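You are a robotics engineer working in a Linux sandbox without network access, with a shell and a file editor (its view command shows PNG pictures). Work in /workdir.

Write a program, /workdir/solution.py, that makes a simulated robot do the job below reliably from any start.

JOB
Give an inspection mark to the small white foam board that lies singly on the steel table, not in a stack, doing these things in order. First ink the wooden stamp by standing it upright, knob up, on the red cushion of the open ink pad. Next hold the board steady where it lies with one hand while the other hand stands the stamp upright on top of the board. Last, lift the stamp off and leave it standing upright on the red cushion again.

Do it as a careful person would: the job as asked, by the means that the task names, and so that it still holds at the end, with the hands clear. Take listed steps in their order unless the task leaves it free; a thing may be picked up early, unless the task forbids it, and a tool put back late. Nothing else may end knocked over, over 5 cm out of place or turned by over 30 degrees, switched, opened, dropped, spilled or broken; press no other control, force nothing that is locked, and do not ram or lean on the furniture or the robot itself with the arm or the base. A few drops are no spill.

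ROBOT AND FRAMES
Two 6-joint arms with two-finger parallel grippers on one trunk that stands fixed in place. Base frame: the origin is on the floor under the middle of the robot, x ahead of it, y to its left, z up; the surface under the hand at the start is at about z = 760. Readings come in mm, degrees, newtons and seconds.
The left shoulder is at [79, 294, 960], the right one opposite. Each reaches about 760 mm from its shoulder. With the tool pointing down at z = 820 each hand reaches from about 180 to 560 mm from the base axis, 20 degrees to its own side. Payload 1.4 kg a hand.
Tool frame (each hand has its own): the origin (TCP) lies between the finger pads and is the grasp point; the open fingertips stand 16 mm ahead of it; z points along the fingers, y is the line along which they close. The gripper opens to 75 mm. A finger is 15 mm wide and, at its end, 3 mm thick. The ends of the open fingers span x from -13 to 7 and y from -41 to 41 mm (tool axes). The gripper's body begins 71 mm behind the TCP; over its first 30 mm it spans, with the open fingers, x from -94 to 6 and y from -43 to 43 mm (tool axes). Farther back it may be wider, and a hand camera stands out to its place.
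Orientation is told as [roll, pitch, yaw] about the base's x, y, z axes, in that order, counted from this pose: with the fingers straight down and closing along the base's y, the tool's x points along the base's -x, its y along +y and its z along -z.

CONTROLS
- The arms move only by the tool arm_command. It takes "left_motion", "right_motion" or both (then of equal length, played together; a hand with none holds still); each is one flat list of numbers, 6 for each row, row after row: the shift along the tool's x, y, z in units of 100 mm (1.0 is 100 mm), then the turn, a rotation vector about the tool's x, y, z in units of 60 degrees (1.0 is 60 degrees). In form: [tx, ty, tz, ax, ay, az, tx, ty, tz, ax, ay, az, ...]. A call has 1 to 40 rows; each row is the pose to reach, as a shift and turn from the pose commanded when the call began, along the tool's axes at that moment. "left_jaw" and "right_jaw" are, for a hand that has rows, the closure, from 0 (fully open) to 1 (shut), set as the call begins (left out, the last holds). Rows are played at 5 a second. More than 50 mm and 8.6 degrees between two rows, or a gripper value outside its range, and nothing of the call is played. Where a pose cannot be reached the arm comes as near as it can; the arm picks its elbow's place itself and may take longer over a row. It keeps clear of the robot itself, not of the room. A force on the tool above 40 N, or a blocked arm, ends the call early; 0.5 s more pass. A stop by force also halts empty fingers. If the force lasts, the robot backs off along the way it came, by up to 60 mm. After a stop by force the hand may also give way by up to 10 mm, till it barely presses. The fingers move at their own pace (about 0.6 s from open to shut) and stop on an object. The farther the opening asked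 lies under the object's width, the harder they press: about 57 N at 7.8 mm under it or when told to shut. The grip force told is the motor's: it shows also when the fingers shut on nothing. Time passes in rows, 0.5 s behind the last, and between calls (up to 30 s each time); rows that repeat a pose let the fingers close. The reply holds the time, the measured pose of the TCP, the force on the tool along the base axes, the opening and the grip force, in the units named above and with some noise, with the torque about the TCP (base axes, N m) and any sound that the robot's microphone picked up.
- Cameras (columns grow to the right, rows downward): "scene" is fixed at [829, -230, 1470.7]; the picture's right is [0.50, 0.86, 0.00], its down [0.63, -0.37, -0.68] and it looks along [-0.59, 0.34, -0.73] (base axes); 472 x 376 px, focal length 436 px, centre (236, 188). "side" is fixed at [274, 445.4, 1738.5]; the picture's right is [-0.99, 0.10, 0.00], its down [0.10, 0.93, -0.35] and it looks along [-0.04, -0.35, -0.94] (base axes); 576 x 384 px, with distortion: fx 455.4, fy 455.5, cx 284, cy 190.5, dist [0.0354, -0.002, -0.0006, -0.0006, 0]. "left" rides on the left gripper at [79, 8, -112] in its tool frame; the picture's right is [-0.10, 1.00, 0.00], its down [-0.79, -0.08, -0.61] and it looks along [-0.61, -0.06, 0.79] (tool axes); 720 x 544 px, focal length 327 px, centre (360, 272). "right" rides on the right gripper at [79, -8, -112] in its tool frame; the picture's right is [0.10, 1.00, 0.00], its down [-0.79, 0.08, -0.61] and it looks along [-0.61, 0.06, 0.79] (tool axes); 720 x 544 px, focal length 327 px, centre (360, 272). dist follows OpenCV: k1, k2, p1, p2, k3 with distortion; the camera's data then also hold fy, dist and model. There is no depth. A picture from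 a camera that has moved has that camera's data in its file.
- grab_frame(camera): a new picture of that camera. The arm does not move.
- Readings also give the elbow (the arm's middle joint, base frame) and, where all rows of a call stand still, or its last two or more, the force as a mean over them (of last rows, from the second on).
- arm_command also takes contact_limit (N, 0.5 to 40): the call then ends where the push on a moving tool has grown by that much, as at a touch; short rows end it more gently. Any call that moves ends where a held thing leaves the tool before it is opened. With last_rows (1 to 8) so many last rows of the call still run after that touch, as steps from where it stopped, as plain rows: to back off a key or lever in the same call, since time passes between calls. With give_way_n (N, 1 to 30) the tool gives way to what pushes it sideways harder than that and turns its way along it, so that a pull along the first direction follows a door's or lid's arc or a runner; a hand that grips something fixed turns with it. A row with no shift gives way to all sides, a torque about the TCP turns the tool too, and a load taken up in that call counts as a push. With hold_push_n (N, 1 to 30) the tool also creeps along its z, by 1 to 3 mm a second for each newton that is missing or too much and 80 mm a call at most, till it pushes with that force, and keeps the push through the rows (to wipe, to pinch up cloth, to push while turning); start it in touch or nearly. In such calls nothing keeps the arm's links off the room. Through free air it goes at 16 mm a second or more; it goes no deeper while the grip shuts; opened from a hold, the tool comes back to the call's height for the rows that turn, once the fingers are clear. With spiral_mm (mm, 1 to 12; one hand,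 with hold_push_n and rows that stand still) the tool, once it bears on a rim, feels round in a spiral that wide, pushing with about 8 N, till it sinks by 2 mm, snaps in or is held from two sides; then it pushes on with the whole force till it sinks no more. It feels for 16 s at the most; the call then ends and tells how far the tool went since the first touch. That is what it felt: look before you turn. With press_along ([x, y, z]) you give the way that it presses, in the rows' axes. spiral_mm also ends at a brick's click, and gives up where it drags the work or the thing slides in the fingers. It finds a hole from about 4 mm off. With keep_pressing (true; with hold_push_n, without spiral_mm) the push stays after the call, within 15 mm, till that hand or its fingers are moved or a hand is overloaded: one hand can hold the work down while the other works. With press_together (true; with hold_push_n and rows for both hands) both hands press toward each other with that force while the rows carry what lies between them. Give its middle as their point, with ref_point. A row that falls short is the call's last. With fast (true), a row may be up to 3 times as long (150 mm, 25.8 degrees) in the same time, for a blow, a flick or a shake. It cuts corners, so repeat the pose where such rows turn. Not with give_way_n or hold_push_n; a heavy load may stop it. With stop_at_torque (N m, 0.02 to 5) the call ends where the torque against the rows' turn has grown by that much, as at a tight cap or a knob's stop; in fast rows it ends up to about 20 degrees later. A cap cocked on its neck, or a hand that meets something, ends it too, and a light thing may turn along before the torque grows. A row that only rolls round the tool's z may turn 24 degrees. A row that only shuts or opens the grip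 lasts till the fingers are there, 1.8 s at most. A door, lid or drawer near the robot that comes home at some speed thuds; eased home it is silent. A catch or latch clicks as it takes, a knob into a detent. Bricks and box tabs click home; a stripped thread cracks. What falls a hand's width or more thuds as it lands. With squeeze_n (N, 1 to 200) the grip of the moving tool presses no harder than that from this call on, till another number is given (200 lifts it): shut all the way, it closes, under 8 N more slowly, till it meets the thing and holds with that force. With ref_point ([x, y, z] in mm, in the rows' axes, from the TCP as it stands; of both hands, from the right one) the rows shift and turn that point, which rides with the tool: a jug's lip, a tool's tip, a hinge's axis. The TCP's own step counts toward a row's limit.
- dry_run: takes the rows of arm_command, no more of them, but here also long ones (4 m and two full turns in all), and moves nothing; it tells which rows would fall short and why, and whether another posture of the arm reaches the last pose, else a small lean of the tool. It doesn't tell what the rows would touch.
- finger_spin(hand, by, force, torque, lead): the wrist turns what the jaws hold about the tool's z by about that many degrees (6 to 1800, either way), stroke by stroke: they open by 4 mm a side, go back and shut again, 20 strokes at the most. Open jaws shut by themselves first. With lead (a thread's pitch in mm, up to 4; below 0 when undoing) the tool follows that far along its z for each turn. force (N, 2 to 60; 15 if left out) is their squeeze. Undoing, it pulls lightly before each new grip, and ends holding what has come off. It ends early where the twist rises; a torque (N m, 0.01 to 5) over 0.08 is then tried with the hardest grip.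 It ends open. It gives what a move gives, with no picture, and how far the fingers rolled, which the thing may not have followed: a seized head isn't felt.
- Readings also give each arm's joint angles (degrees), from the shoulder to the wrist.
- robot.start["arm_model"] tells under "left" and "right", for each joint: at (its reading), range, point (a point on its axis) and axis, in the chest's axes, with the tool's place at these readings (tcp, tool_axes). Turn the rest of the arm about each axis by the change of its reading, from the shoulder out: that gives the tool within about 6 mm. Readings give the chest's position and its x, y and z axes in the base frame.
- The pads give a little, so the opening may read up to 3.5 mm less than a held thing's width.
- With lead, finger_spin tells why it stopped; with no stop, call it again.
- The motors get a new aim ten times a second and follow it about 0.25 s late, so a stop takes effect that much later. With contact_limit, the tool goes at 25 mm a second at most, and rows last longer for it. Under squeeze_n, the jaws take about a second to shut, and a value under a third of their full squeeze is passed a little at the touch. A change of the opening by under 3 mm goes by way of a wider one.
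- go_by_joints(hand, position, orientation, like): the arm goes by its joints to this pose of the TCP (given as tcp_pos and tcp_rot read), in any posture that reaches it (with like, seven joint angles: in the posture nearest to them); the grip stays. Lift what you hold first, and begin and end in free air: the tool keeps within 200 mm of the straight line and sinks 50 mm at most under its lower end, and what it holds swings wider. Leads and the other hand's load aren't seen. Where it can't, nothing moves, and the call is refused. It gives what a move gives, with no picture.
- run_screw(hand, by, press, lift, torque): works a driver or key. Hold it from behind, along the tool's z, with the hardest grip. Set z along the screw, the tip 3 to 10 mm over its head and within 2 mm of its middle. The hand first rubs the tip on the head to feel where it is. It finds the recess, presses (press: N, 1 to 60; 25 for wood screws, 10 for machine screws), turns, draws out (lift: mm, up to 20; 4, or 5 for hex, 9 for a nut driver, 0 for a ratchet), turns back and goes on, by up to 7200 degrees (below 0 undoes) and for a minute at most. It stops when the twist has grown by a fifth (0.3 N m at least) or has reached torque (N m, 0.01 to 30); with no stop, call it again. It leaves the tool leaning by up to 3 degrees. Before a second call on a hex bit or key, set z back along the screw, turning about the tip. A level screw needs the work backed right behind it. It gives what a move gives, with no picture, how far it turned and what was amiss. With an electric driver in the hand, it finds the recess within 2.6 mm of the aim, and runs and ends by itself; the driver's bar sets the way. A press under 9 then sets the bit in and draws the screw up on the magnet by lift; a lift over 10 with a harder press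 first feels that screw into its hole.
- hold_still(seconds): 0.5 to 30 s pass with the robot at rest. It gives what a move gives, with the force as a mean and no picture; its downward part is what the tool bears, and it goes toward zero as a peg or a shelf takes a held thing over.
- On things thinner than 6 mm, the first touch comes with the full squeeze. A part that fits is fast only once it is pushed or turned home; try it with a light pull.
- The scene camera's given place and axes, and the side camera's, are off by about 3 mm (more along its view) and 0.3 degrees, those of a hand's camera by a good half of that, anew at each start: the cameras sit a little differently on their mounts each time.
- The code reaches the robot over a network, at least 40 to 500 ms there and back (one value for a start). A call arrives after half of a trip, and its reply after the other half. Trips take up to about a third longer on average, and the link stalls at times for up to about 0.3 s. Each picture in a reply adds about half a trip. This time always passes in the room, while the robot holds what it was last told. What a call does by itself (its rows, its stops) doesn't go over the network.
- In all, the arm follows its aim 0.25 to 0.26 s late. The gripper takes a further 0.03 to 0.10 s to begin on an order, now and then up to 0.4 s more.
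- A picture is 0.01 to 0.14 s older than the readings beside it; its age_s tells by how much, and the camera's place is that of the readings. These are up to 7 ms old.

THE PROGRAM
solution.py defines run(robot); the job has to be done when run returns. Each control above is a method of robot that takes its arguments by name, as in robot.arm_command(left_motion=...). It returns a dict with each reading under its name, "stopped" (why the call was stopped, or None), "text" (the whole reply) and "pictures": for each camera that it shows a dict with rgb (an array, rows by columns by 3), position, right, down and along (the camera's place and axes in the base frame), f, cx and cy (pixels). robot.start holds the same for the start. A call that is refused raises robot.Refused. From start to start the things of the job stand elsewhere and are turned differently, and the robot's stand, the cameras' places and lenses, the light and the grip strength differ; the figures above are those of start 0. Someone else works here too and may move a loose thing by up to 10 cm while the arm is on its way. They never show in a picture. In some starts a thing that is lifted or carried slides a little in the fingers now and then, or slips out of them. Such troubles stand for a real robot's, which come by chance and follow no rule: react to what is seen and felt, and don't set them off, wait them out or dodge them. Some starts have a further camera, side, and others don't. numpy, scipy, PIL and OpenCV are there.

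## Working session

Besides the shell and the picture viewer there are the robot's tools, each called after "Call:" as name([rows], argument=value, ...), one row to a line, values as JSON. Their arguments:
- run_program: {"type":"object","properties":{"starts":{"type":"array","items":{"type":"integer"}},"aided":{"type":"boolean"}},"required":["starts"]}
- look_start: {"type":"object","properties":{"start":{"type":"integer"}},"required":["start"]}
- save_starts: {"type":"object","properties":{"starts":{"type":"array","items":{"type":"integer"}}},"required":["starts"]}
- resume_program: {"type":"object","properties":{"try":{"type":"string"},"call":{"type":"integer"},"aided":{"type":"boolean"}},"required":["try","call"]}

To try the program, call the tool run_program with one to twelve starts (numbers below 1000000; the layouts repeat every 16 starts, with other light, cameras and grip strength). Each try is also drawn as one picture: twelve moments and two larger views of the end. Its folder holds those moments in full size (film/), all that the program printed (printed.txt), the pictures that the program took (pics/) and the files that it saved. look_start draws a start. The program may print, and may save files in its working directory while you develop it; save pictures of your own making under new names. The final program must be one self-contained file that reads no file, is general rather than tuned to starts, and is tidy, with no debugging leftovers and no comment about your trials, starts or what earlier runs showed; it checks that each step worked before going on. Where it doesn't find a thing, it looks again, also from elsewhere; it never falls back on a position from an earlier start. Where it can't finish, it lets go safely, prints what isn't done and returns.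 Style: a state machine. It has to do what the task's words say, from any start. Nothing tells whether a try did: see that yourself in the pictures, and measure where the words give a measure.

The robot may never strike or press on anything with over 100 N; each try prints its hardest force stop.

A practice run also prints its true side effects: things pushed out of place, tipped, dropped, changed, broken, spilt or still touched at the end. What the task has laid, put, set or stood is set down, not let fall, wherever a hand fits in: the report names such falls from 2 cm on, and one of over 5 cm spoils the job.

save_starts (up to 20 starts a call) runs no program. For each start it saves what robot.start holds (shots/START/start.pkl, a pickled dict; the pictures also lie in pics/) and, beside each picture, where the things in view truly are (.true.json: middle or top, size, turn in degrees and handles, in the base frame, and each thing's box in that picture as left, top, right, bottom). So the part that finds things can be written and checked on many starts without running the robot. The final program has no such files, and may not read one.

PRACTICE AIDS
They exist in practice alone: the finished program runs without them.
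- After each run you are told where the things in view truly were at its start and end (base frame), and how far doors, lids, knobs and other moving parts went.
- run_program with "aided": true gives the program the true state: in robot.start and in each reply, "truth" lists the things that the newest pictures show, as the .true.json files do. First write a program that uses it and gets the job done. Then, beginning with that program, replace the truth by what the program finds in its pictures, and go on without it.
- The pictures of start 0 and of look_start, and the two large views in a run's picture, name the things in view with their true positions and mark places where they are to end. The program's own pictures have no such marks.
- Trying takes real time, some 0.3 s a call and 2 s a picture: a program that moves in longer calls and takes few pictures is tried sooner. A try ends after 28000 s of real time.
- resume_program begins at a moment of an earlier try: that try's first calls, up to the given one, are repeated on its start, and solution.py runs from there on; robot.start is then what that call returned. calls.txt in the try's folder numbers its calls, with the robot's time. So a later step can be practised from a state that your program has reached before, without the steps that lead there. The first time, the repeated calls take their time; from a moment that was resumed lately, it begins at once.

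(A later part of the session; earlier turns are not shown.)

```bash
cd /workdir; python3 -c "
import pickle,json,glob
for s in range(16):
    d=pickle.load(open(f'shots/{s}/start.pkl','rb'))
    print('==',s,d['left_tcp_pos'],d['right_tcp_pos'],d['chest position'],{c:(p['rgb'].shape[:2],p['position'] if c in('scene','side') else '') for c,p in d['pictures'].items()})
    seen={}
    for f in glob.glob(f'shots/{s}/pics/*.true.json'):
        t=json.load(open(f))
        L=t if isinstance(t,list) else t.get('things',t)
        for o in L:
            if 'flap' in o['name']: continue
            seen.setdefault(o['name'],({k:v for k,v in o.items() if k not in('name','box')},[]))[1].append(f.split('_')[-1].split('.')[0])
    for k,v in seen.items(): print('  ',k,v)
"
```

```text
== 0 [337.6, 202.9, 957.3] [267.2, -56.2, 957.6] [-0.0, -0.0, 959.8] {'scene': ((376, 472), array([ 829. , -230. , 1470.7])), 'right': ((544, 720), ''), 'left': ((544, 720), ''), 'side': ((384, 576), array([ 274. ,  445.4, 1738.5]))}
   inspection stamp ({'centre': [221.0, -30.0, 798.0], 'size': [58.0, 32.0, 77.0], 'yaw': 1.0, 'tilt': 0, 'foot_top_z': [760.0, 837.0]}, ['side', 'scene', 'right', 'left'])
   ink pad ({'top': [307.0, 349.0, 774.0], 'size': [96.0, 58.0], 'yaw': -102.0}, ['side', 'side', 'scene', 'scene', 'right', 'right', 'left', 'left'])
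   white foam block ({'centre': [443.0, -60.0, 777.0], 'size': [153.0, 105.0, 34.0], 'yaw': 117.0, 'tilt': 0, 'foot_top_z': [760.0, 794.0]}, ['side', 'scene', 'right', 'left'])
   count key ({'centre': [439.0, -208.0, 797.0], 'handles': [[439.0, -208.0, 802.0]], 'moves': 'slides', 'axis': [0.0, 0.0, -1.0], 'now': -0.0, 'shut_open': [0.0, 5.0]}, ['side', 'scene', 'right', 'left'])
   zero key ({'centre': [439.0, -247.0, 797.0], 'handles': [[439.0, -247.0, 802.0]], 'moves': 'slides', 'axis': [0.0, 0.0, -1.0], 'now': -0.0, 'shut_open': [0.0, 5.0]}, ['side', 'scene', 'right', 'left'])
   tally counter ({'centre': [455.0, -225.0, 783.0], 'size': [84.0, 80.0, 46.0], 'yaw': -90.0, 'tilt': 0, 'foot_top_z': [760.0, 806.0]}, ['side', 'scene', 'right', 'left'])
== 1 [323.8, 227.2, 991.5] [292.8, -418.7, 956.2] [-0.2, 0.0, 960.0] {'scene': ((376, 472), array([ 895.1, -254.5, 1612.7])), 'right': ((544, 720), ''), 'left': ((544, 720), ''), 'side': ((384, 576), array([ 668.2,  284.7, 2098.8]))}
   inspection stamp ({'centre': [445.0, -92.0, 798.0], 'size': [58.0, 32.0, 77.0], 'yaw': 5.0, 'tilt': 0, 'foot_top_z': [760.0, 837.0]}, ['side', 'scene', 'right', 'left'])
   ink pad ({'top': [377.0, 333.0, 774.0], 'size': [96.0, 58.0], 'yaw': 111.0}, ['side', 'side', 'scene', 'scene', 'right', 'right', 'left', 'left'])
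   white foam block ({'centre': [531.0, 86.0, 777.0], 'size': [153.0, 105.0, 34.0], 'yaw': -162.0, 'tilt': 0, 'foot_top_z': [760.0, 794.0]}, ['side', 'scene', 'right', 'left'])
   check scale tare button ({'centre': [546.0, -461.0, 779.0], 'handles': [[546.0, -461.0, 781.0]], 'moves': 'slides', 'axis': [0.0, 0.0, -1.0], 'now': -0.0, 'shut_open': [0.0, 2.0]}, ['side', 'scene', 'right', 'left'])
   zero key ({'centre': [539.0, -247.0, 797.0], 'handles': [[539.0, -247.0, 802.0]], 'moves': 'slides', 'axis': [0.0, 0.0, -1.0], 'now': -0.0, 'shut_open': [0.0, 5.0]}, ['side', 'scene', 'right', 'left'])
   gold label sticker ({'centre': [545.0, -545.0, 760.0], 'size': [30.0, 30.0, 0.0], 'yaw': -90.0, 'tilt': 0, 'foot_top_z': [760.0, 761.0]}, ['side', 'side', 'side', 'side', 'side', 'scene', 'scene', 'scene', 'scene', 'scene', 'right', 'right', 'right', 'right', 'right', 'left', 'left', 'left', 'left', 'left'])
   count key ({'centre': [539.0, -208.0, 797.0], 'handles': [[539.0, -208.0, 802.0]], 'moves': 'slides', 'axis': [0.0, 0.0, -1.0], 'now': -0.0, 'shut_open': [0.0, 5.0]}, ['side', 'scene', 'right', 'left'])
   tally counter ({'centre': [555.0, -225.0, 783.0], 'size': [84.0, 80.0, 46.0], 'yaw': -90.0, 'tilt': 0, 'foot_top_z': [760.0, 806.0]}, ['side', 'scene', 'right', 'left'])
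   sticker backing card ({'centre': [585.0, -565.0, 760.0], 'size': [85.0, 125.0, 0.0], 'yaw': -90.0, 'tilt': 0, 'foot_top_z': [760.0, 760.0]}, ['side', 'scene', 'right', 'left'])
   check scale ({'centre': [635.0, -410.0, 769.0], 'size': [170.0, 220.0, 18.0], 'yaw': -93.0, 'tilt': 0, 'foot_top_z': [760.0, 778.0]}, ['side', 'scene', 'right', 'left'])
== 2 [302.0, 141.3, 957.5] [323.8, -77.0, 957.9] [-0.1, 0.2, 960.0] {'scene': ((376, 472), array([ 499.9, -570.3, 1317.5])), 'right': ((544, 720), ''), 'left': ((544, 720), ''), 'side': ((384, 576), array([ 520.6, -271.7, 1966.6]))}
   inspection stamp ({'centre': [392.0, -122.0, 798.0], 'size': [58.0, 32.0, 77.0], 'yaw': 90.0, 'tilt': 0, 'foot_top_z': [760.0, 837.0]}, ['side', 'scene', 'right', 'left'])
   ink pad ({'top': [454.0, 217.0, 774.0], 'size': [96.0, 58.0], 'yaw': -5.0}, ['side', 'side', 'scene', 'scene', 'right', 'right', 'left', 'left'])
   white foam block ({'centre': [501.0, 18.0, 777.0], 'size': [153.0, 105.0, 34.0], 'yaw': 95.0, 'tilt': 0, 'foot_top_z': [760.0, 794.0]}, ['side', 'scene', 'right', 'left'])
   count key ({'centre': [539.0, -208.0, 797.0], 'handles': [[539.0, -208.0, 802.0]], 'moves': 'slides', 'axis': [0.0, 0.0, -1.0], 'now': -0.0, 'shut_open': [0.0, 5.0]}, ['side', 'scene', 'right', 'left'])
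   zero key ({'centre': [539.0, -247.0, 797.0], 'handles': [[539.0, -247.0, 802.0]], 'moves': 'slides', 'axis': [0.0, 0.0, -1.0], 'now': -0.0, 'shut_open': [0.0, 5.0]}, ['side', 'scene', 'right', 'left'])
   tally counter ({'centre': [555.0, -225.0, 783.0], 'size': [84.0, 80.0, 46.0], 'yaw': -90.0, 'tilt': 0, 'foot_top_z': [760.0, 806.0]}, ['side', 'scene', 'right', 'left'])
== 3 [276.6, 185.7, 1020.0] [313.9, -114.7, 957.9] [0.0, 0.1, 960.0] {'scene': ((376, 472), array([ 883.8,   50.1, 1531.2])), 'right': ((544, 720), ''), 'left': ((544, 720), ''), 'side': ((384, 576), array([  23.8,  108.4, 1672.5]))}
   inspection stamp ({'centre': [332.0, 33.0, 798.0], 'size': [58.0, 32.0, 77.0], 'yaw': 33.0, 'tilt': 0, 'foot_top_z': [760.0, 837.0]}, ['side', 'scene', 'right', 'left'])
   ink pad ({'top': [289.0, 178.0, 774.0], 'size': [96.0, 58.0], 'yaw': -1.0}, ['side', 'side', 'scene', 'scene', 'right', 'right', 'left', 'left'])
   white foam block ({'centre': [555.0, -12.0, 777.0], 'size': [153.0, 105.0, 34.0], 'yaw': -15.0, 'tilt': 0, 'foot_top_z': [760.0, 794.0]}, ['side', 'scene', 'right', 'left'])
   count key ({'centre': [489.0, -208.0, 797.0], 'handles': [[489.0, -208.0, 802.0]], 'moves': 'slides', 'axis': [0.0, 0.0, -1.0], 'now': -0.0, 'shut_open': [0.0, 5.0]}, ['side', 'scene', 'right', 'left'])
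   zero key ({'centre': [489.0, -247.0, 797.0], 'handles': [[489.0, -247.0, 802.0]], 'moves': 'slides', 'axis': [0.0, 0.0, -1.0], 'now': -0.0, 'shut_open': [0.0, 5.0]}, ['side', 'scene', 'right', 'left'])
   tally counter ({'centre': [505.0, -225.0, 783.0], 'size': [84.0, 80.0, 46.0], 'yaw': -90.0, 'tilt': 0, 'foot_top_z': [760.0, 806.0]}, ['side', 'scene', 'right', 'left'])
   check scale tare button ({'centre': [496.0, -461.0, 779.0], 'handles': [[496.0, -461.0, 781.0]], 'moves': 'slides', 'axis': [0.0, 0.0, -1.0], 'now': -0.0, 'shut_open': [0.0, 2.0]}, ['side', 'scene', 'right', 'left'])
   check scale ({'centre': [585.0, -410.0, 769.0], 'size': [170.0, 220.0, 18.0], 'yaw': -93.0, 'tilt': 0, 'foot_top_z': [760.0, 778.0]}, ['side', 'scene', 'right', 'left'])
== 4 [351.1, 177.5, 958.1] [328.7, -519.8, 958.0] [-0.0, -0.1, 960.1] {'scene': ((376, 472), array([1177.6,  517.5, 1633.8])), 'right': ((544, 720), ''), 'left': ((544, 720), ''), 'side': ((384, 576), array([ 596. , -278.7, 1782.6]))}
   inspection stamp ({'centre': [399.0, -188.0, 798.0], 'size': [58.0, 32.0, 77.0], 'yaw': -61.0, 'tilt': 0, 'foot_top_z': [760.0, 837.0]}, ['side', 'scene', 'right', 'left'])
   ink pad ({'top': [406.0, 181.0, 774.0], 'size': [96.0, 58.0], 'yaw': 99.0}, ['side', 'side', 'scene', 'scene', 'right', 'right', 'left', 'left'])
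   white foam block ({'centre': [601.0, 16.0, 777.0], 'size': [153.0, 105.0, 34.0], 'yaw': 56.0, 'tilt': 0, 'foot_top_z': [760.0, 794.0]}, ['side', 'scene', 'right', 'left'])
   check scale tare button ({'centre': [496.0, -510.0, 779.0], 'handles': [[496.0, -510.0, 781.0]], 'moves': 'slides', 'axis': [0.0, 0.0, -1.0], 'now': -0.0, 'shut_open': [0.0, 2.0]}, ['side', 'scene', 'right', 'left'])
   gold label sticker ({'centre': [495.0, -595.0, 760.0], 'size': [30.0, 30.0, 0.0], 'yaw': -90.0, 'tilt': 0, 'foot_top_z': [760.0, 761.0]}, ['side', 'side', 'side', 'side', 'side', 'side', 'scene', 'scene', 'scene', 'scene', 'scene', 'scene', 'right', 'right', 'right', 'right', 'right', 'right', 'left', 'left', 'left', 'left', 'left', 'left'])
   sticker backing card ({'centre': [535.0, -615.0, 760.0], 'size': [85.0, 125.0, 0.0], 'yaw': -90.0, 'tilt': 0, 'foot_top_z': [760.0, 760.0]}, ['side', 'scene', 'right', 'left'])
   zero key ({'centre': [489.0, -297.0, 797.0], 'handles': [[489.0, -297.0, 802.0]], 'moves': 'slides', 'axis': [0.0, 0.0, -1.0], 'now': -0.0, 'shut_open': [0.0, 5.0]}, ['side', 'scene', 'right', 'left'])
   check scale ({'centre': [585.0, -460.0, 769.0], 'size': [170.0, 220.0, 18.0], 'yaw': -93.0, 'tilt': 0, 'foot_top_z': [760.0, 778.0]}, ['side', 'scene', 'right', 'left'])
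== 5 [293.9, 157.1, 1012.4] [264.5, -76.1, 1009.2] [0.1, 0.1, 960.1] {'scene': ((376, 472), array([ 922.1, -219.9, 1394. ])), 'right': ((544, 720), ''), 'left': ((544, 720), ''), 'side': ((384, 576), array([ 488. ,  220.6, 2095.9]))}
   inspection stamp ({'centre': [327.0, -67.0, 798.0], 'size': [58.0, 32.0, 77.0], 'yaw': 104.0, 'tilt': 0, 'foot_top_z': [760.0, 837.0]}, ['side', 'scene', 'right', 'left'])
   ink pad ({'top': [283.0, 274.0, 774.0], 'size': [96.0, 58.0], 'yaw': -100.0}, ['side', 'side', 'scene', 'scene', 'right', 'right', 'left', 'left'])
   white foam block ({'centre': [475.0, -54.0, 777.0], 'size': [153.0, 105.0, 34.0], 'yaw': 41.0, 'tilt': 0, 'foot_top_z': [760.0, 794.0]}, ['side', 'scene', 'right', 'left'])
   count key ({'centre': [439.0, -258.0, 797.0], 'handles': [[439.0, -258.0, 802.0]], 'moves': 'slides', 'axis': [0.0, 0.0, -1.0], 'now': -0.0, 'shut_open': [0.0, 5.0]}, ['side', 'scene', 'right', 'left'])
   zero key ({'centre': [439.0, -297.0, 797.0], 'handles': [[439.0, -297.0, 802.0]], 'moves': 'slides', 'axis': [0.0, 0.0, -1.0], 'now': -0.0, 'shut_open': [0.0, 5.0]}, ['side', 'scene', 'right', 'left'])
   tally counter ({'centre': [455.0, -275.0, 783.0], 'size': [84.0, 80.0, 46.0], 'yaw': -90.0, 'tilt': 0, 'foot_top_z': [760.0, 806.0]}, ['side', 'scene', 'right', 'left'])
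== 6 [301.8, 144.9, 983.7] [307.4, -127.5, 958.2] [0.0, 0.0, 959.9] {'scene': ((376, 472), array([ 809. ,  152. , 1423.4])), 'right': ((544, 720), ''), 'left': ((544, 720), ''), 'side': ((384, 576), array([ 173.4,   75.5, 1690. ]))}
   inspection stamp ({'centre': [291.0, -136.0, 798.0], 'size': [58.0, 32.0, 77.0], 'yaw': -89.0, 'tilt': 0, 'foot_top_z': [760.0, 837.0]}, ['side', 'scene', 'right', 'left'])
   ink pad ({'top': [290.0, 237.0, 774.0], 'size': [96.0, 58.0], 'yaw': -48.0}, ['side', 'side', 'scene', 'scene', 'right', 'right', 'left', 'left'])
   white foam block ({'centre': [342.0, 8.0, 777.0], 'size': [153.0, 105.0, 34.0], 'yaw': -48.0, 'tilt': 0, 'foot_top_z': [760.0, 794.0]}, ['side', 'scene', 'right', 'left'])
   count key ({'centre': [439.0, -258.0, 797.0], 'handles': [[439.0, -258.0, 802.0]], 'moves': 'slides', 'axis': [0.0, 0.0, -1.0], 'now': -0.0, 'shut_open': [0.0, 5.0]}, ['side', 'scene', 'right', 'left'])
   zero key ({'centre': [439.0, -297.0, 797.0], 'handles': [[439.0, -297.0, 802.0]], 'moves': 'slides', 'axis': [0.0, 0.0, -1.0], 'now': -0.0, 'shut_open': [0.0, 5.0]}, ['side', 'scene', 'right', 'left'])
   tally counter ({'centre': [455.0, -275.0, 783.0], 'size': [84.0, 80.0, 46.0], 'yaw': -90.0, 'tilt': 0, 'foot_top_z': [760.0, 806.0]}, ['side', 'scene', 'right', 'left'])
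== 7 [328.9, 221.2, 1004.1] [294.1, -410.7, 955.3] [0.0, 0.1, 959.9] {'scene': ((376, 472), array([ 774.7, -552.2, 1353.2])), 'right': ((544, 720), ''), 'left': ((544, 720), ''), 'side': ((384, 576), array([  58.6, -151.9, 1757.4]))}
   inspection stamp ({'centre': [251.0, -32.0, 798.0], 'size': [58.0, 32.0, 77.0], 'yaw': -93.0, 'tilt': 0, 'foot_top_z': [760.0, 837.0]}, ['side', 'scene', 'right', 'left'])
   ink pad ({'top': [381.0, 232.0, 774.0], 'size': [96.0, 58.0], 'yaw': -11.0}, ['side', 'side', 'scene', 'scene', 'right', 'right', 'left', 'left'])
   white foam block ({'centre': [368.0, 63.0, 777.0], 'size': [153.0, 105.0, 34.0], 'yaw': -75.0, 'tilt': 0, 'foot_top_z': [760.0, 794.0]}, ['side', 'scene', 'right', 'left'])
   zero key ({'centre': [439.0, -297.0, 797.0], 'handles': [[439.0, -297.0, 802.0]], 'moves': 'slides', 'axis': [0.0, 0.0, -1.0], 'now': -0.0, 'shut_open': [0.0, 5.0]}, ['side', 'scene', 'right', 'left'])
   count key ({'centre': [439.0, -258.0, 797.0], 'handles': [[439.0, -258.0, 802.0]], 'moves': 'slides', 'axis': [0.0, 0.0, -1.0], 'now': -0.0, 'shut_open': [0.0, 5.0]}, ['side', 'scene', 'right', 'left'])
   tally counter ({'centre': [455.0, -275.0, 783.0], 'size': [84.0, 80.0, 46.0], 'yaw': -90.0, 'tilt': 0, 'foot_top_z': [760.0, 806.0]}, ['side', 'scene', 'right', 'left'])
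   gold label sticker ({'centre': [445.0, -595.0, 760.0], 'size': [30.0, 30.0, 0.0], 'yaw': -90.0, 'tilt': 0, 'foot_top_z': [760.0, 761.0]}, ['side', 'side', 'side', 'scene', 'scene', 'scene', 'right', 'right', 'right', 'left', 'left', 'left'])
   check scale ({'centre': [535.0, -460.0, 769.0], 'size': [170.0, 220.0, 18.0], 'yaw': -93.0, 'tilt': 0, 'foot_top_z': [760.0, 778.0]}, ['side', 'scene', 'right', 'left'])
== 8 [341.4, 201.2, 957.7] [262.6, -79.0, 980.4] [0.1, 0.1, 959.9] {'scene': ((376, 472), array([ 969.3,  179.2, 1298. ])), 'right': ((544, 720), ''), 'left': ((544, 720), ''), 'side': ((384, 576), array([  25.4,   53.5, 1635.3]))}
   inspection stamp ({'centre': [339.0, -83.0, 798.0], 'size': [58.0, 32.0, 77.0], 'yaw': -145.0, 'tilt': 0, 'foot_top_z': [760.0, 837.0]}, ['side', 'scene', 'right', 'left'])
   ink pad ({'top': [348.0, 233.0, 774.0], 'size': [96.0, 58.0], 'yaw': 155.0}, ['side', 'side', 'scene', 'scene', 'right', 'right', 'left', 'left'])
   white foam block ({'centre': [449.0, 26.0, 777.0], 'size': [153.0, 105.0, 34.0], 'yaw': 171.0, 'tilt': 0, 'foot_top_z': [760.0, 794.0]}, ['side', 'scene', 'right', 'left'])
== 9 [318.0, 101.7, 958.1] [342.3, -194.1, 957.2] [0.1, 0.0, 960.1] {'scene': ((376, 472), array([1025.9, -170.7, 1831. ])), 'right': ((544, 720), ''), 'left': ((544, 720), ''), 'side': ((384, 576), array([ 252.9,   42.8, 1722.8]))}
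   inspection stamp ({'centre': [269.0, -109.0, 798.0], 'size': [58.0, 32.0, 77.0], 'yaw': -159.0, 'tilt': 0, 'foot_top_z': [760.0, 837.0]}, ['side', 'scene', 'right', 'left'])
   ink pad ({'top': [321.0, 32.0, 774.0], 'size': [96.0, 58.0], 'yaw': 26.0}, ['side', 'side', 'scene', 'scene', 'right', 'right', 'left', 'left'])
   white foam block ({'centre': [536.0, -35.0, 777.0], 'size': [153.0, 105.0, 34.0], 'yaw': 147.0, 'tilt': 0, 'foot_top_z': [760.0, 794.0]}, ['side', 'scene', 'right', 'left'])
   count key ({'centre': [489.0, -308.0, 797.0], 'handles': [[489.0, -308.0, 802.0]], 'moves': 'slides', 'axis': [0.0, 0.0, -1.0], 'now': -0.0, 'shut_open': [0.0, 5.0]}, ['side', 'scene', 'right', 'left'])
   zero key ({'centre': [489.0, -347.0, 797.0], 'handles': [[489.0, -347.0, 802.0]], 'moves': 'slides', 'axis': [0.0, 0.0, -1.0], 'now': -0.0, 'shut_open': [0.0, 5.0]}, ['side', 'scene', 'right', 'left'])
   tally counter ({'centre': [505.0, -325.0, 783.0], 'size': [84.0, 80.0, 46.0], 'yaw': -90.0, 'tilt': 0, 'foot_top_z': [760.0, 806.0]}, ['side', 'scene', 'right', 'left'])
== 10 [318.4, 105.4, 957.9] [342.8, -195.2, 957.4] [0.0, 0.2, 959.8] {'scene': ((376, 472), array([ 888.7, -705.8, 1745.3])), 'right': ((544, 720), ''), 'left': ((544, 720), ''), 'side': ((384, 576), array([ 417.4, -449.1, 2021.2]))}
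   inspection stamp ({'centre': [314.0, -274.0, 798.0], 'size': [58.0, 32.0, 77.0], 'yaw': 112.0, 'tilt': 0, 'foot_top_z': [760.0, 837.0]}, ['side', 'scene', 'right', 'left'])
   ink pad ({'top': [380.0, 50.0, 774.0], 'size': [96.0, 58.0], 'yaw': 56.0}, ['side', 'side', 'scene', 'scene', 'right', 'right', 'left', 'left'])
   white foam block ({'centre': [571.0, 50.0, 777.0], 'size': [153.0, 105.0, 34.0], 'yaw': -167.0, 'tilt': 0, 'foot_top_z': [760.0, 794.0]}, ['side', 'scene', 'right', 'left'])
   count key ({'centre': [489.0, -258.0, 797.0], 'handles': [[489.0, -258.0, 802.0]], 'moves': 'slides', 'axis': [0.0, 0.0, -1.0], 'now': -0.0, 'shut_open': [0.0, 5.0]}, ['side', 'scene', 'right', 'left'])
   zero key ({'centre': [489.0, -297.0, 797.0], 'handles': [[489.0, -297.0, 802.0]], 'moves': 'slides', 'axis': [0.0, 0.0, -1.0], 'now': -0.0, 'shut_open': [0.0, 5.0]}, ['side', 'scene', 'right', 'left'])
   tally counter ({'centre': [505.0, -275.0, 783.0], 'size': [84.0, 80.0, 46.0], 'yaw': -90.0, 'tilt': 0, 'foot_top_z': [760.0, 806.0]}, ['side', 'scene', 'right', 'left'])
   check scale tare button ({'centre': [496.0, -511.0, 779.0], 'handles': [[496.0, -511.0, 781.0]], 'moves': 'slides', 'axis': [0.0, 0.0, -1.0], 'now': -0.0, 'shut_open': [0.0, 2.0]}, ['side', 'scene', 'right', 'left'])
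   check scale ({'centre': [585.0, -460.0, 769.0], 'size': [170.0, 220.0, 18.0], 'yaw': -93.0, 'tilt': 0, 'foot_top_z': [760.0, 778.0]}, ['side', 'scene', 'right', 'left'])
== 11 [353.8, 178.6, 957.8] [272.3, -447.7, 955.4] [-0.1, -0.0, 959.9] {'scene': ((376, 472), array([ 845.8, -119.1, 1616. ])), 'right': ((544, 720), ''), 'left': ((544, 720), ''), 'side': ((384, 576), array([ 122.4,  -77.7, 1768.2]))}
   inspection stamp ({'centre': [434.0, -161.0, 798.0], 'size': [58.0, 32.0, 77.0], 'yaw': 15.0, 'tilt': 0, 'foot_top_z': [760.0, 837.0]}, ['side', 'scene', 'right', 'left'])
   ink pad ({'top': [390.0, 252.0, 774.0], 'size': [96.0, 58.0], 'yaw': -38.0}, ['side', 'side', 'scene', 'scene', 'right', 'right', 'left', 'left'])
   white foam block ({'centre': [421.0, 15.0, 777.0], 'size': [153.0, 105.0, 34.0], 'yaw': -25.0, 'tilt': 0, 'foot_top_z': [760.0, 794.0]}, ['side', 'scene', 'right', 'left'])
   check scale tare button ({'centre': [496.0, -511.0, 779.0], 'handles': [[496.0, -511.0, 781.0]], 'moves': 'slides', 'axis': [0.0, 0.0, -1.0], 'now': -0.0, 'shut_open': [0.0, 2.0]}, ['side', 'scene', 'right', 'left'])
   zero key ({'centre': [489.0, -297.0, 797.0], 'handles': [[489.0, -297.0, 802.0]], 'moves': 'slides', 'axis': [0.0, 0.0, -1.0], 'now': -0.0, 'shut_open': [0.0, 5.0]}, ['side', 'scene', 'right', 'left'])
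   count key ({'centre': [489.0, -258.0, 797.0], 'handles': [[489.0, -258.0, 802.0]], 'moves': 'slides', 'axis': [0.0, 0.0, -1.0], 'now': -0.0, 'shut_open': [0.0, 5.0]}, ['side', 'scene', 'right', 'left'])
   gold label sticker ({'centre': [495.0, -595.0, 760.0], 'size': [30.0, 30.0, 0.0], 'yaw': -90.0, 'tilt': 0, 'foot_top_z': [760.0, 761.0]}, ['side', 'scene', 'right', 'left'])
   tally counter ({'centre': [505.0, -275.0, 783.0], 'size': [84.0, 80.0, 46.0], 'yaw': -90.0, 'tilt': 0, 'foot_top_z': [760.0, 806.0]}, ['side', 'scene', 'right', 'left'])
== 12 [259.3, 84.6, 997.4] [353.5, -173.6, 957.9] [0.1, 0.0, 960.0] {'scene': ((376, 472), array([ 965.3,  226.4, 1862.9])), 'right': ((544, 720), ''), 'left': ((544, 720), ''), 'side': ((384, 576), array([ 362. ,  197.6, 1730.4]))}
   inspection stamp ({'centre': [290.0, -143.0, 798.0], 'size': [58.0, 32.0, 77.0], 'yaw': 156.0, 'tilt': 0, 'foot_top_z': [760.0, 837.0]}, ['side', 'scene', 'right', 'left'])
   ink pad ({'top': [357.0, 263.0, 774.0], 'size': [96.0, 58.0], 'yaw': -129.0}, ['side', 'side', 'scene', 'scene', 'right', 'right', 'left', 'left'])
   white foam block ({'centre': [446.0, -55.0, 777.0], 'size': [153.0, 105.0, 34.0], 'yaw': 139.0, 'tilt': 0, 'foot_top_z': [760.0, 794.0]}, ['side', 'scene', 'right', 'left'])
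   count key ({'centre': [439.0, -308.0, 797.0], 'handles': [[439.0, -308.0, 802.0]], 'moves': 'slides', 'axis': [0.0, 0.0, -1.0], 'now': -0.0, 'shut_open': [0.0, 5.0]}, ['side', 'scene', 'right', 'left'])
   zero key ({'centre': [439.0, -347.0, 797.0], 'handles': [[439.0, -347.0, 802.0]], 'moves': 'slides', 'axis': [0.0, 0.0, -1.0], 'now': -0.0, 'shut_open': [0.0, 5.0]}, ['side', 'scene', 'right', 'left'])
   tally counter ({'centre': [455.0, -325.0, 783.0], 'size': [84.0, 80.0, 46.0], 'yaw': -90.0, 'tilt': 0, 'foot_top_z': [760.0, 806.0]}, ['side', 'scene', 'right', 'left'])
   check scale ({'centre': [535.0, -510.0, 769.0], 'size': [170.0, 220.0, 18.0], 'yaw': -93.0, 'tilt': 0, 'foot_top_z': [760.0, 778.0]}, ['side', 'scene', 'right', 'left'])
== 13 [356.7, 169.2, 957.7] [325.3, -79.2, 958.0] [-0.0, 0.0, 959.9] {'scene': ((376, 472), array([ 944.8,  448.3, 1353. ])), 'right': ((544, 720), ''), 'left': ((544, 720), ''), 'side': ((384, 576), array([ 687.6,  237.8, 2018.8]))}
   inspection stamp ({'centre': [395.0, -15.0, 798.0], 'size': [58.0, 32.0, 77.0], 'yaw': -92.0, 'tilt': 0, 'foot_top_z': [760.0, 837.0]}, ['side', 'scene', 'right', 'left'])
   ink pad ({'top': [414.0, 201.0, 774.0], 'size': [96.0, 58.0], 'yaw': -96.0}, ['side', 'side', 'scene', 'scene', 'right', 'right', 'left', 'left'])
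   white foam block ({'centre': [550.0, -4.0, 777.0], 'size': [153.0, 105.0, 34.0], 'yaw': 140.0, 'tilt': 0, 'foot_top_z': [760.0, 794.0]}, ['side', 'scene', 'right', 'left'])
   count key ({'centre': [489.0, -258.0, 797.0], 'handles': [[489.0, -258.0, 802.0]], 'moves': 'slides', 'axis': [0.0, 0.0, -1.0], 'now': -0.0, 'shut_open': [0.0, 5.0]}, ['side', 'scene', 'right', 'left'])
   zero key ({'centre': [489.0, -297.0, 797.0], 'handles': [[489.0, -297.0, 802.0]], 'moves': 'slides', 'axis': [0.0, 0.0, -1.0], 'now': -0.0, 'shut_open': [0.0, 5.0]}, ['side', 'scene', 'right', 'left'])
   tally counter ({'centre': [505.0, -275.0, 783.0], 'size': [84.0, 80.0, 46.0], 'yaw': -90.0, 'tilt': 0, 'foot_top_z': [760.0, 806.0]}, ['side', 'scene', 'right', 'left'])
== 14 [317.6, 104.0, 958.3] [331.0, -215.3, 979.6] [-0.0, 0.1, 959.9] {'scene': ((376, 472), array([ 937.2,  193.8, 1443.1])), 'right': ((544, 720), ''), 'left': ((544, 720), ''), 'side': ((384, 576), array([ 508.8,  440.2, 2017.5]))}
   inspection stamp ({'centre': [387.0, -210.0, 798.0], 'size': [58.0, 32.0, 77.0], 'yaw': 141.0, 'tilt': 0, 'foot_top_z': [760.0, 837.0]}, ['side', 'scene', 'right', 'left'])
   ink pad ({'top': [262.0, 211.0, 774.0], 'size': [96.0, 58.0], 'yaw': -78.0}, ['side', 'side', 'scene', 'scene', 'right', 'right', 'left', 'left'])
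   white foam block ({'centre': [531.0, -106.0, 777.0], 'size': [153.0, 105.0, 34.0], 'yaw': -100.0, 'tilt': 0, 'foot_top_z': [760.0, 794.0]}, ['side', 'scene', 'right', 'left'])
   count key ({'centre': [489.0, -258.0, 797.0], 'handles': [[489.0, -258.0, 802.0]], 'moves': 'slides', 'axis': [0.0, 0.0, -1.0], 'now': -0.0, 'shut_open': [0.0, 5.0]}, ['side', 'scene', 'right', 'left'])
   zero key ({'centre': [489.0, -297.0, 797.0], 'handles': [[489.0, -297.0, 802.0]], 'moves': 'slides', 'axis': [0.0, 0.0, -1.0], 'now': -0.0, 'shut_open': [0.0, 5.0]}, ['side', 'scene', 'right', 'left'])
   tally counter ({'centre': [505.0, -275.0, 783.0], 'size': [84.0, 80.0, 46.0], 'yaw': -90.0, 'tilt': 0, 'foot_top_z': [760.0, 806.0]}, ['side', 'scene', 'right', 'left'])
   check scale tare button ({'centre': [496.0, -511.0, 779.0], 'handles': [[496.0, -511.0, 781.0]], 'moves': 'slides', 'axis': [0.0, 0.0, -1.0], 'now': -0.0, 'shut_open': [0.0, 2.0]}, ['side', 'scene', 'right', 'left'])
   check scale ({'centre': [585.0, -460.0, 769.0], 'size': [170.0, 220.0, 18.0], 'yaw': -93.0, 'tilt': 0, 'foot_top_z': [760.0, 778.0]}, ['side', 'scene', 'right', 'left'])
== 15 [321.9, 90.8, 958.1] [325.3, -222.7, 982.7] [-0.1, 0.2, 960.1] {'scene': ((376, 472), array([ 982.3,  142.9, 1435.3])), 'right': ((544, 720), ''), 'left': ((544, 720), ''), 'side': ((384, 576), array([ 737.6,  -29.6, 2035.7]))}
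   inspection stamp ({'centre': [357.0, -186.0, 798.0], 'size': [58.0, 32.0, 77.0], 'yaw': 89.0, 'tilt': 0, 'foot_top_z': [760.0, 837.0]}, ['side', 'scene', 'right', 'left'])
   ink pad ({'top': [419.0, 249.0, 774.0], 'size': [96.0, 58.0], 'yaw': 81.0}, ['side', 'side', 'scene', 'scene', 'right', 'right', 'left', 'left'])
   white foam block ({'centre': [496.0, -132.0, 777.0], 'size': [153.0, 105.0, 34.0], 'yaw': -104.0, 'tilt': 0, 'foot_top_z': [760.0, 794.0]}, ['side', 'scene', 'right', 'left'])
   count key ({'centre': [489.0, -258.0, 797.0], 'handles': [[489.0, -258.0, 802.0]], 'moves': 'slides', 'axis': [0.0, 0.0, -1.0], 'now': -0.0, 'shut_open': [0.0, 5.0]}, ['side', 'scene', 'right', 'left'])
   zero key ({'centre': [489.0, -297.0, 797.0], 'handles': [[489.0, -297.0, 802.0]], 'moves': 'slides', 'axis': [0.0, 0.0, -1.0], 'now': -0.0, 'shut_open': [0.0, 5.0]}, ['side', 'scene', 'right', 'left'])
   tally counter ({'centre': [505.0, -275.0, 783.0], 'size': [84.0, 80.0, 46.0], 'yaw': -90.0, 'tilt': 0, 'foot_top_z': [760.0, 806.0]}, ['side', 'scene', 'right', 'left'])
   check scale tare button ({'centre': [496.0, -511.0, 779.0], 'handles': [[496.0, -511.0, 781.0]], 'moves': 'slides', 'axis': [0.0, 0.0, -1.0], 'now': -0.0, 'shut_open': [0.0, 2.0]}, ['side', 'scene', 'right', 'left'])
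   check scale ({'centre': [585.0, -460.0, 769.0], 'size': [170.0, 220.0, 18.0], 'yaw': -93.0, 'tilt': 0, 'foot_top_z': [760.0, 778.0]}, ['side', 'scene', 'right', 'left'])
```

```bash
cd /workdir; mkdir -p view; cat > montage.py <<'E'
import sys,cv2,numpy as np
def montage(files,out,cols=4,w=472,labels=None):
    ims=[]
    for i,f in enumerate(files):
        im=cv2.imread(f) if isinstance(f,str) else f
        im=cv2.resize(im,(w,int(im.shape[0]*w/im.shape[1])),interpolation=cv2.INTER_AREA if w<im.shape[1] else cv2.INTER_CUBIC)
        if labels: cv2.putText(im,str(labels[i]),(4,16),0,0.55,(0,255,255),1)
        ims.append(im)
    h=max(i.shape[0] for i in ims)
    ims=[np.pad(i,((0,h-i.shape[0]),(0,0),(0,0))) for i in ims]
    while len(ims)%cols: ims.append(np.zeros_like(ims[0]))
    cv2.imwrite(out,np.vstack([np.hstack(ims[i:i+cols]) for i in range(0,len(ims),cols)]))
E
python3 -c "
from montage import *
montage([f'shots/{s}/pics/000_scene.png' for s in range(16)],'view/scene.png',labels=range(16))
montage([f'shots/{s}/pics/000_side.png' for s in range(16)],'view/side.png',labels=range(16))
montage([f'shots/{s}/pics/000_right.png' for s in range(16)],'view/right.png',labels=range(16))
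montage([f'shots/{s}/pics/000_left.png' for s in range(16)],'view/left.png',labels=range(16))
"
```

```text
(no output)
```

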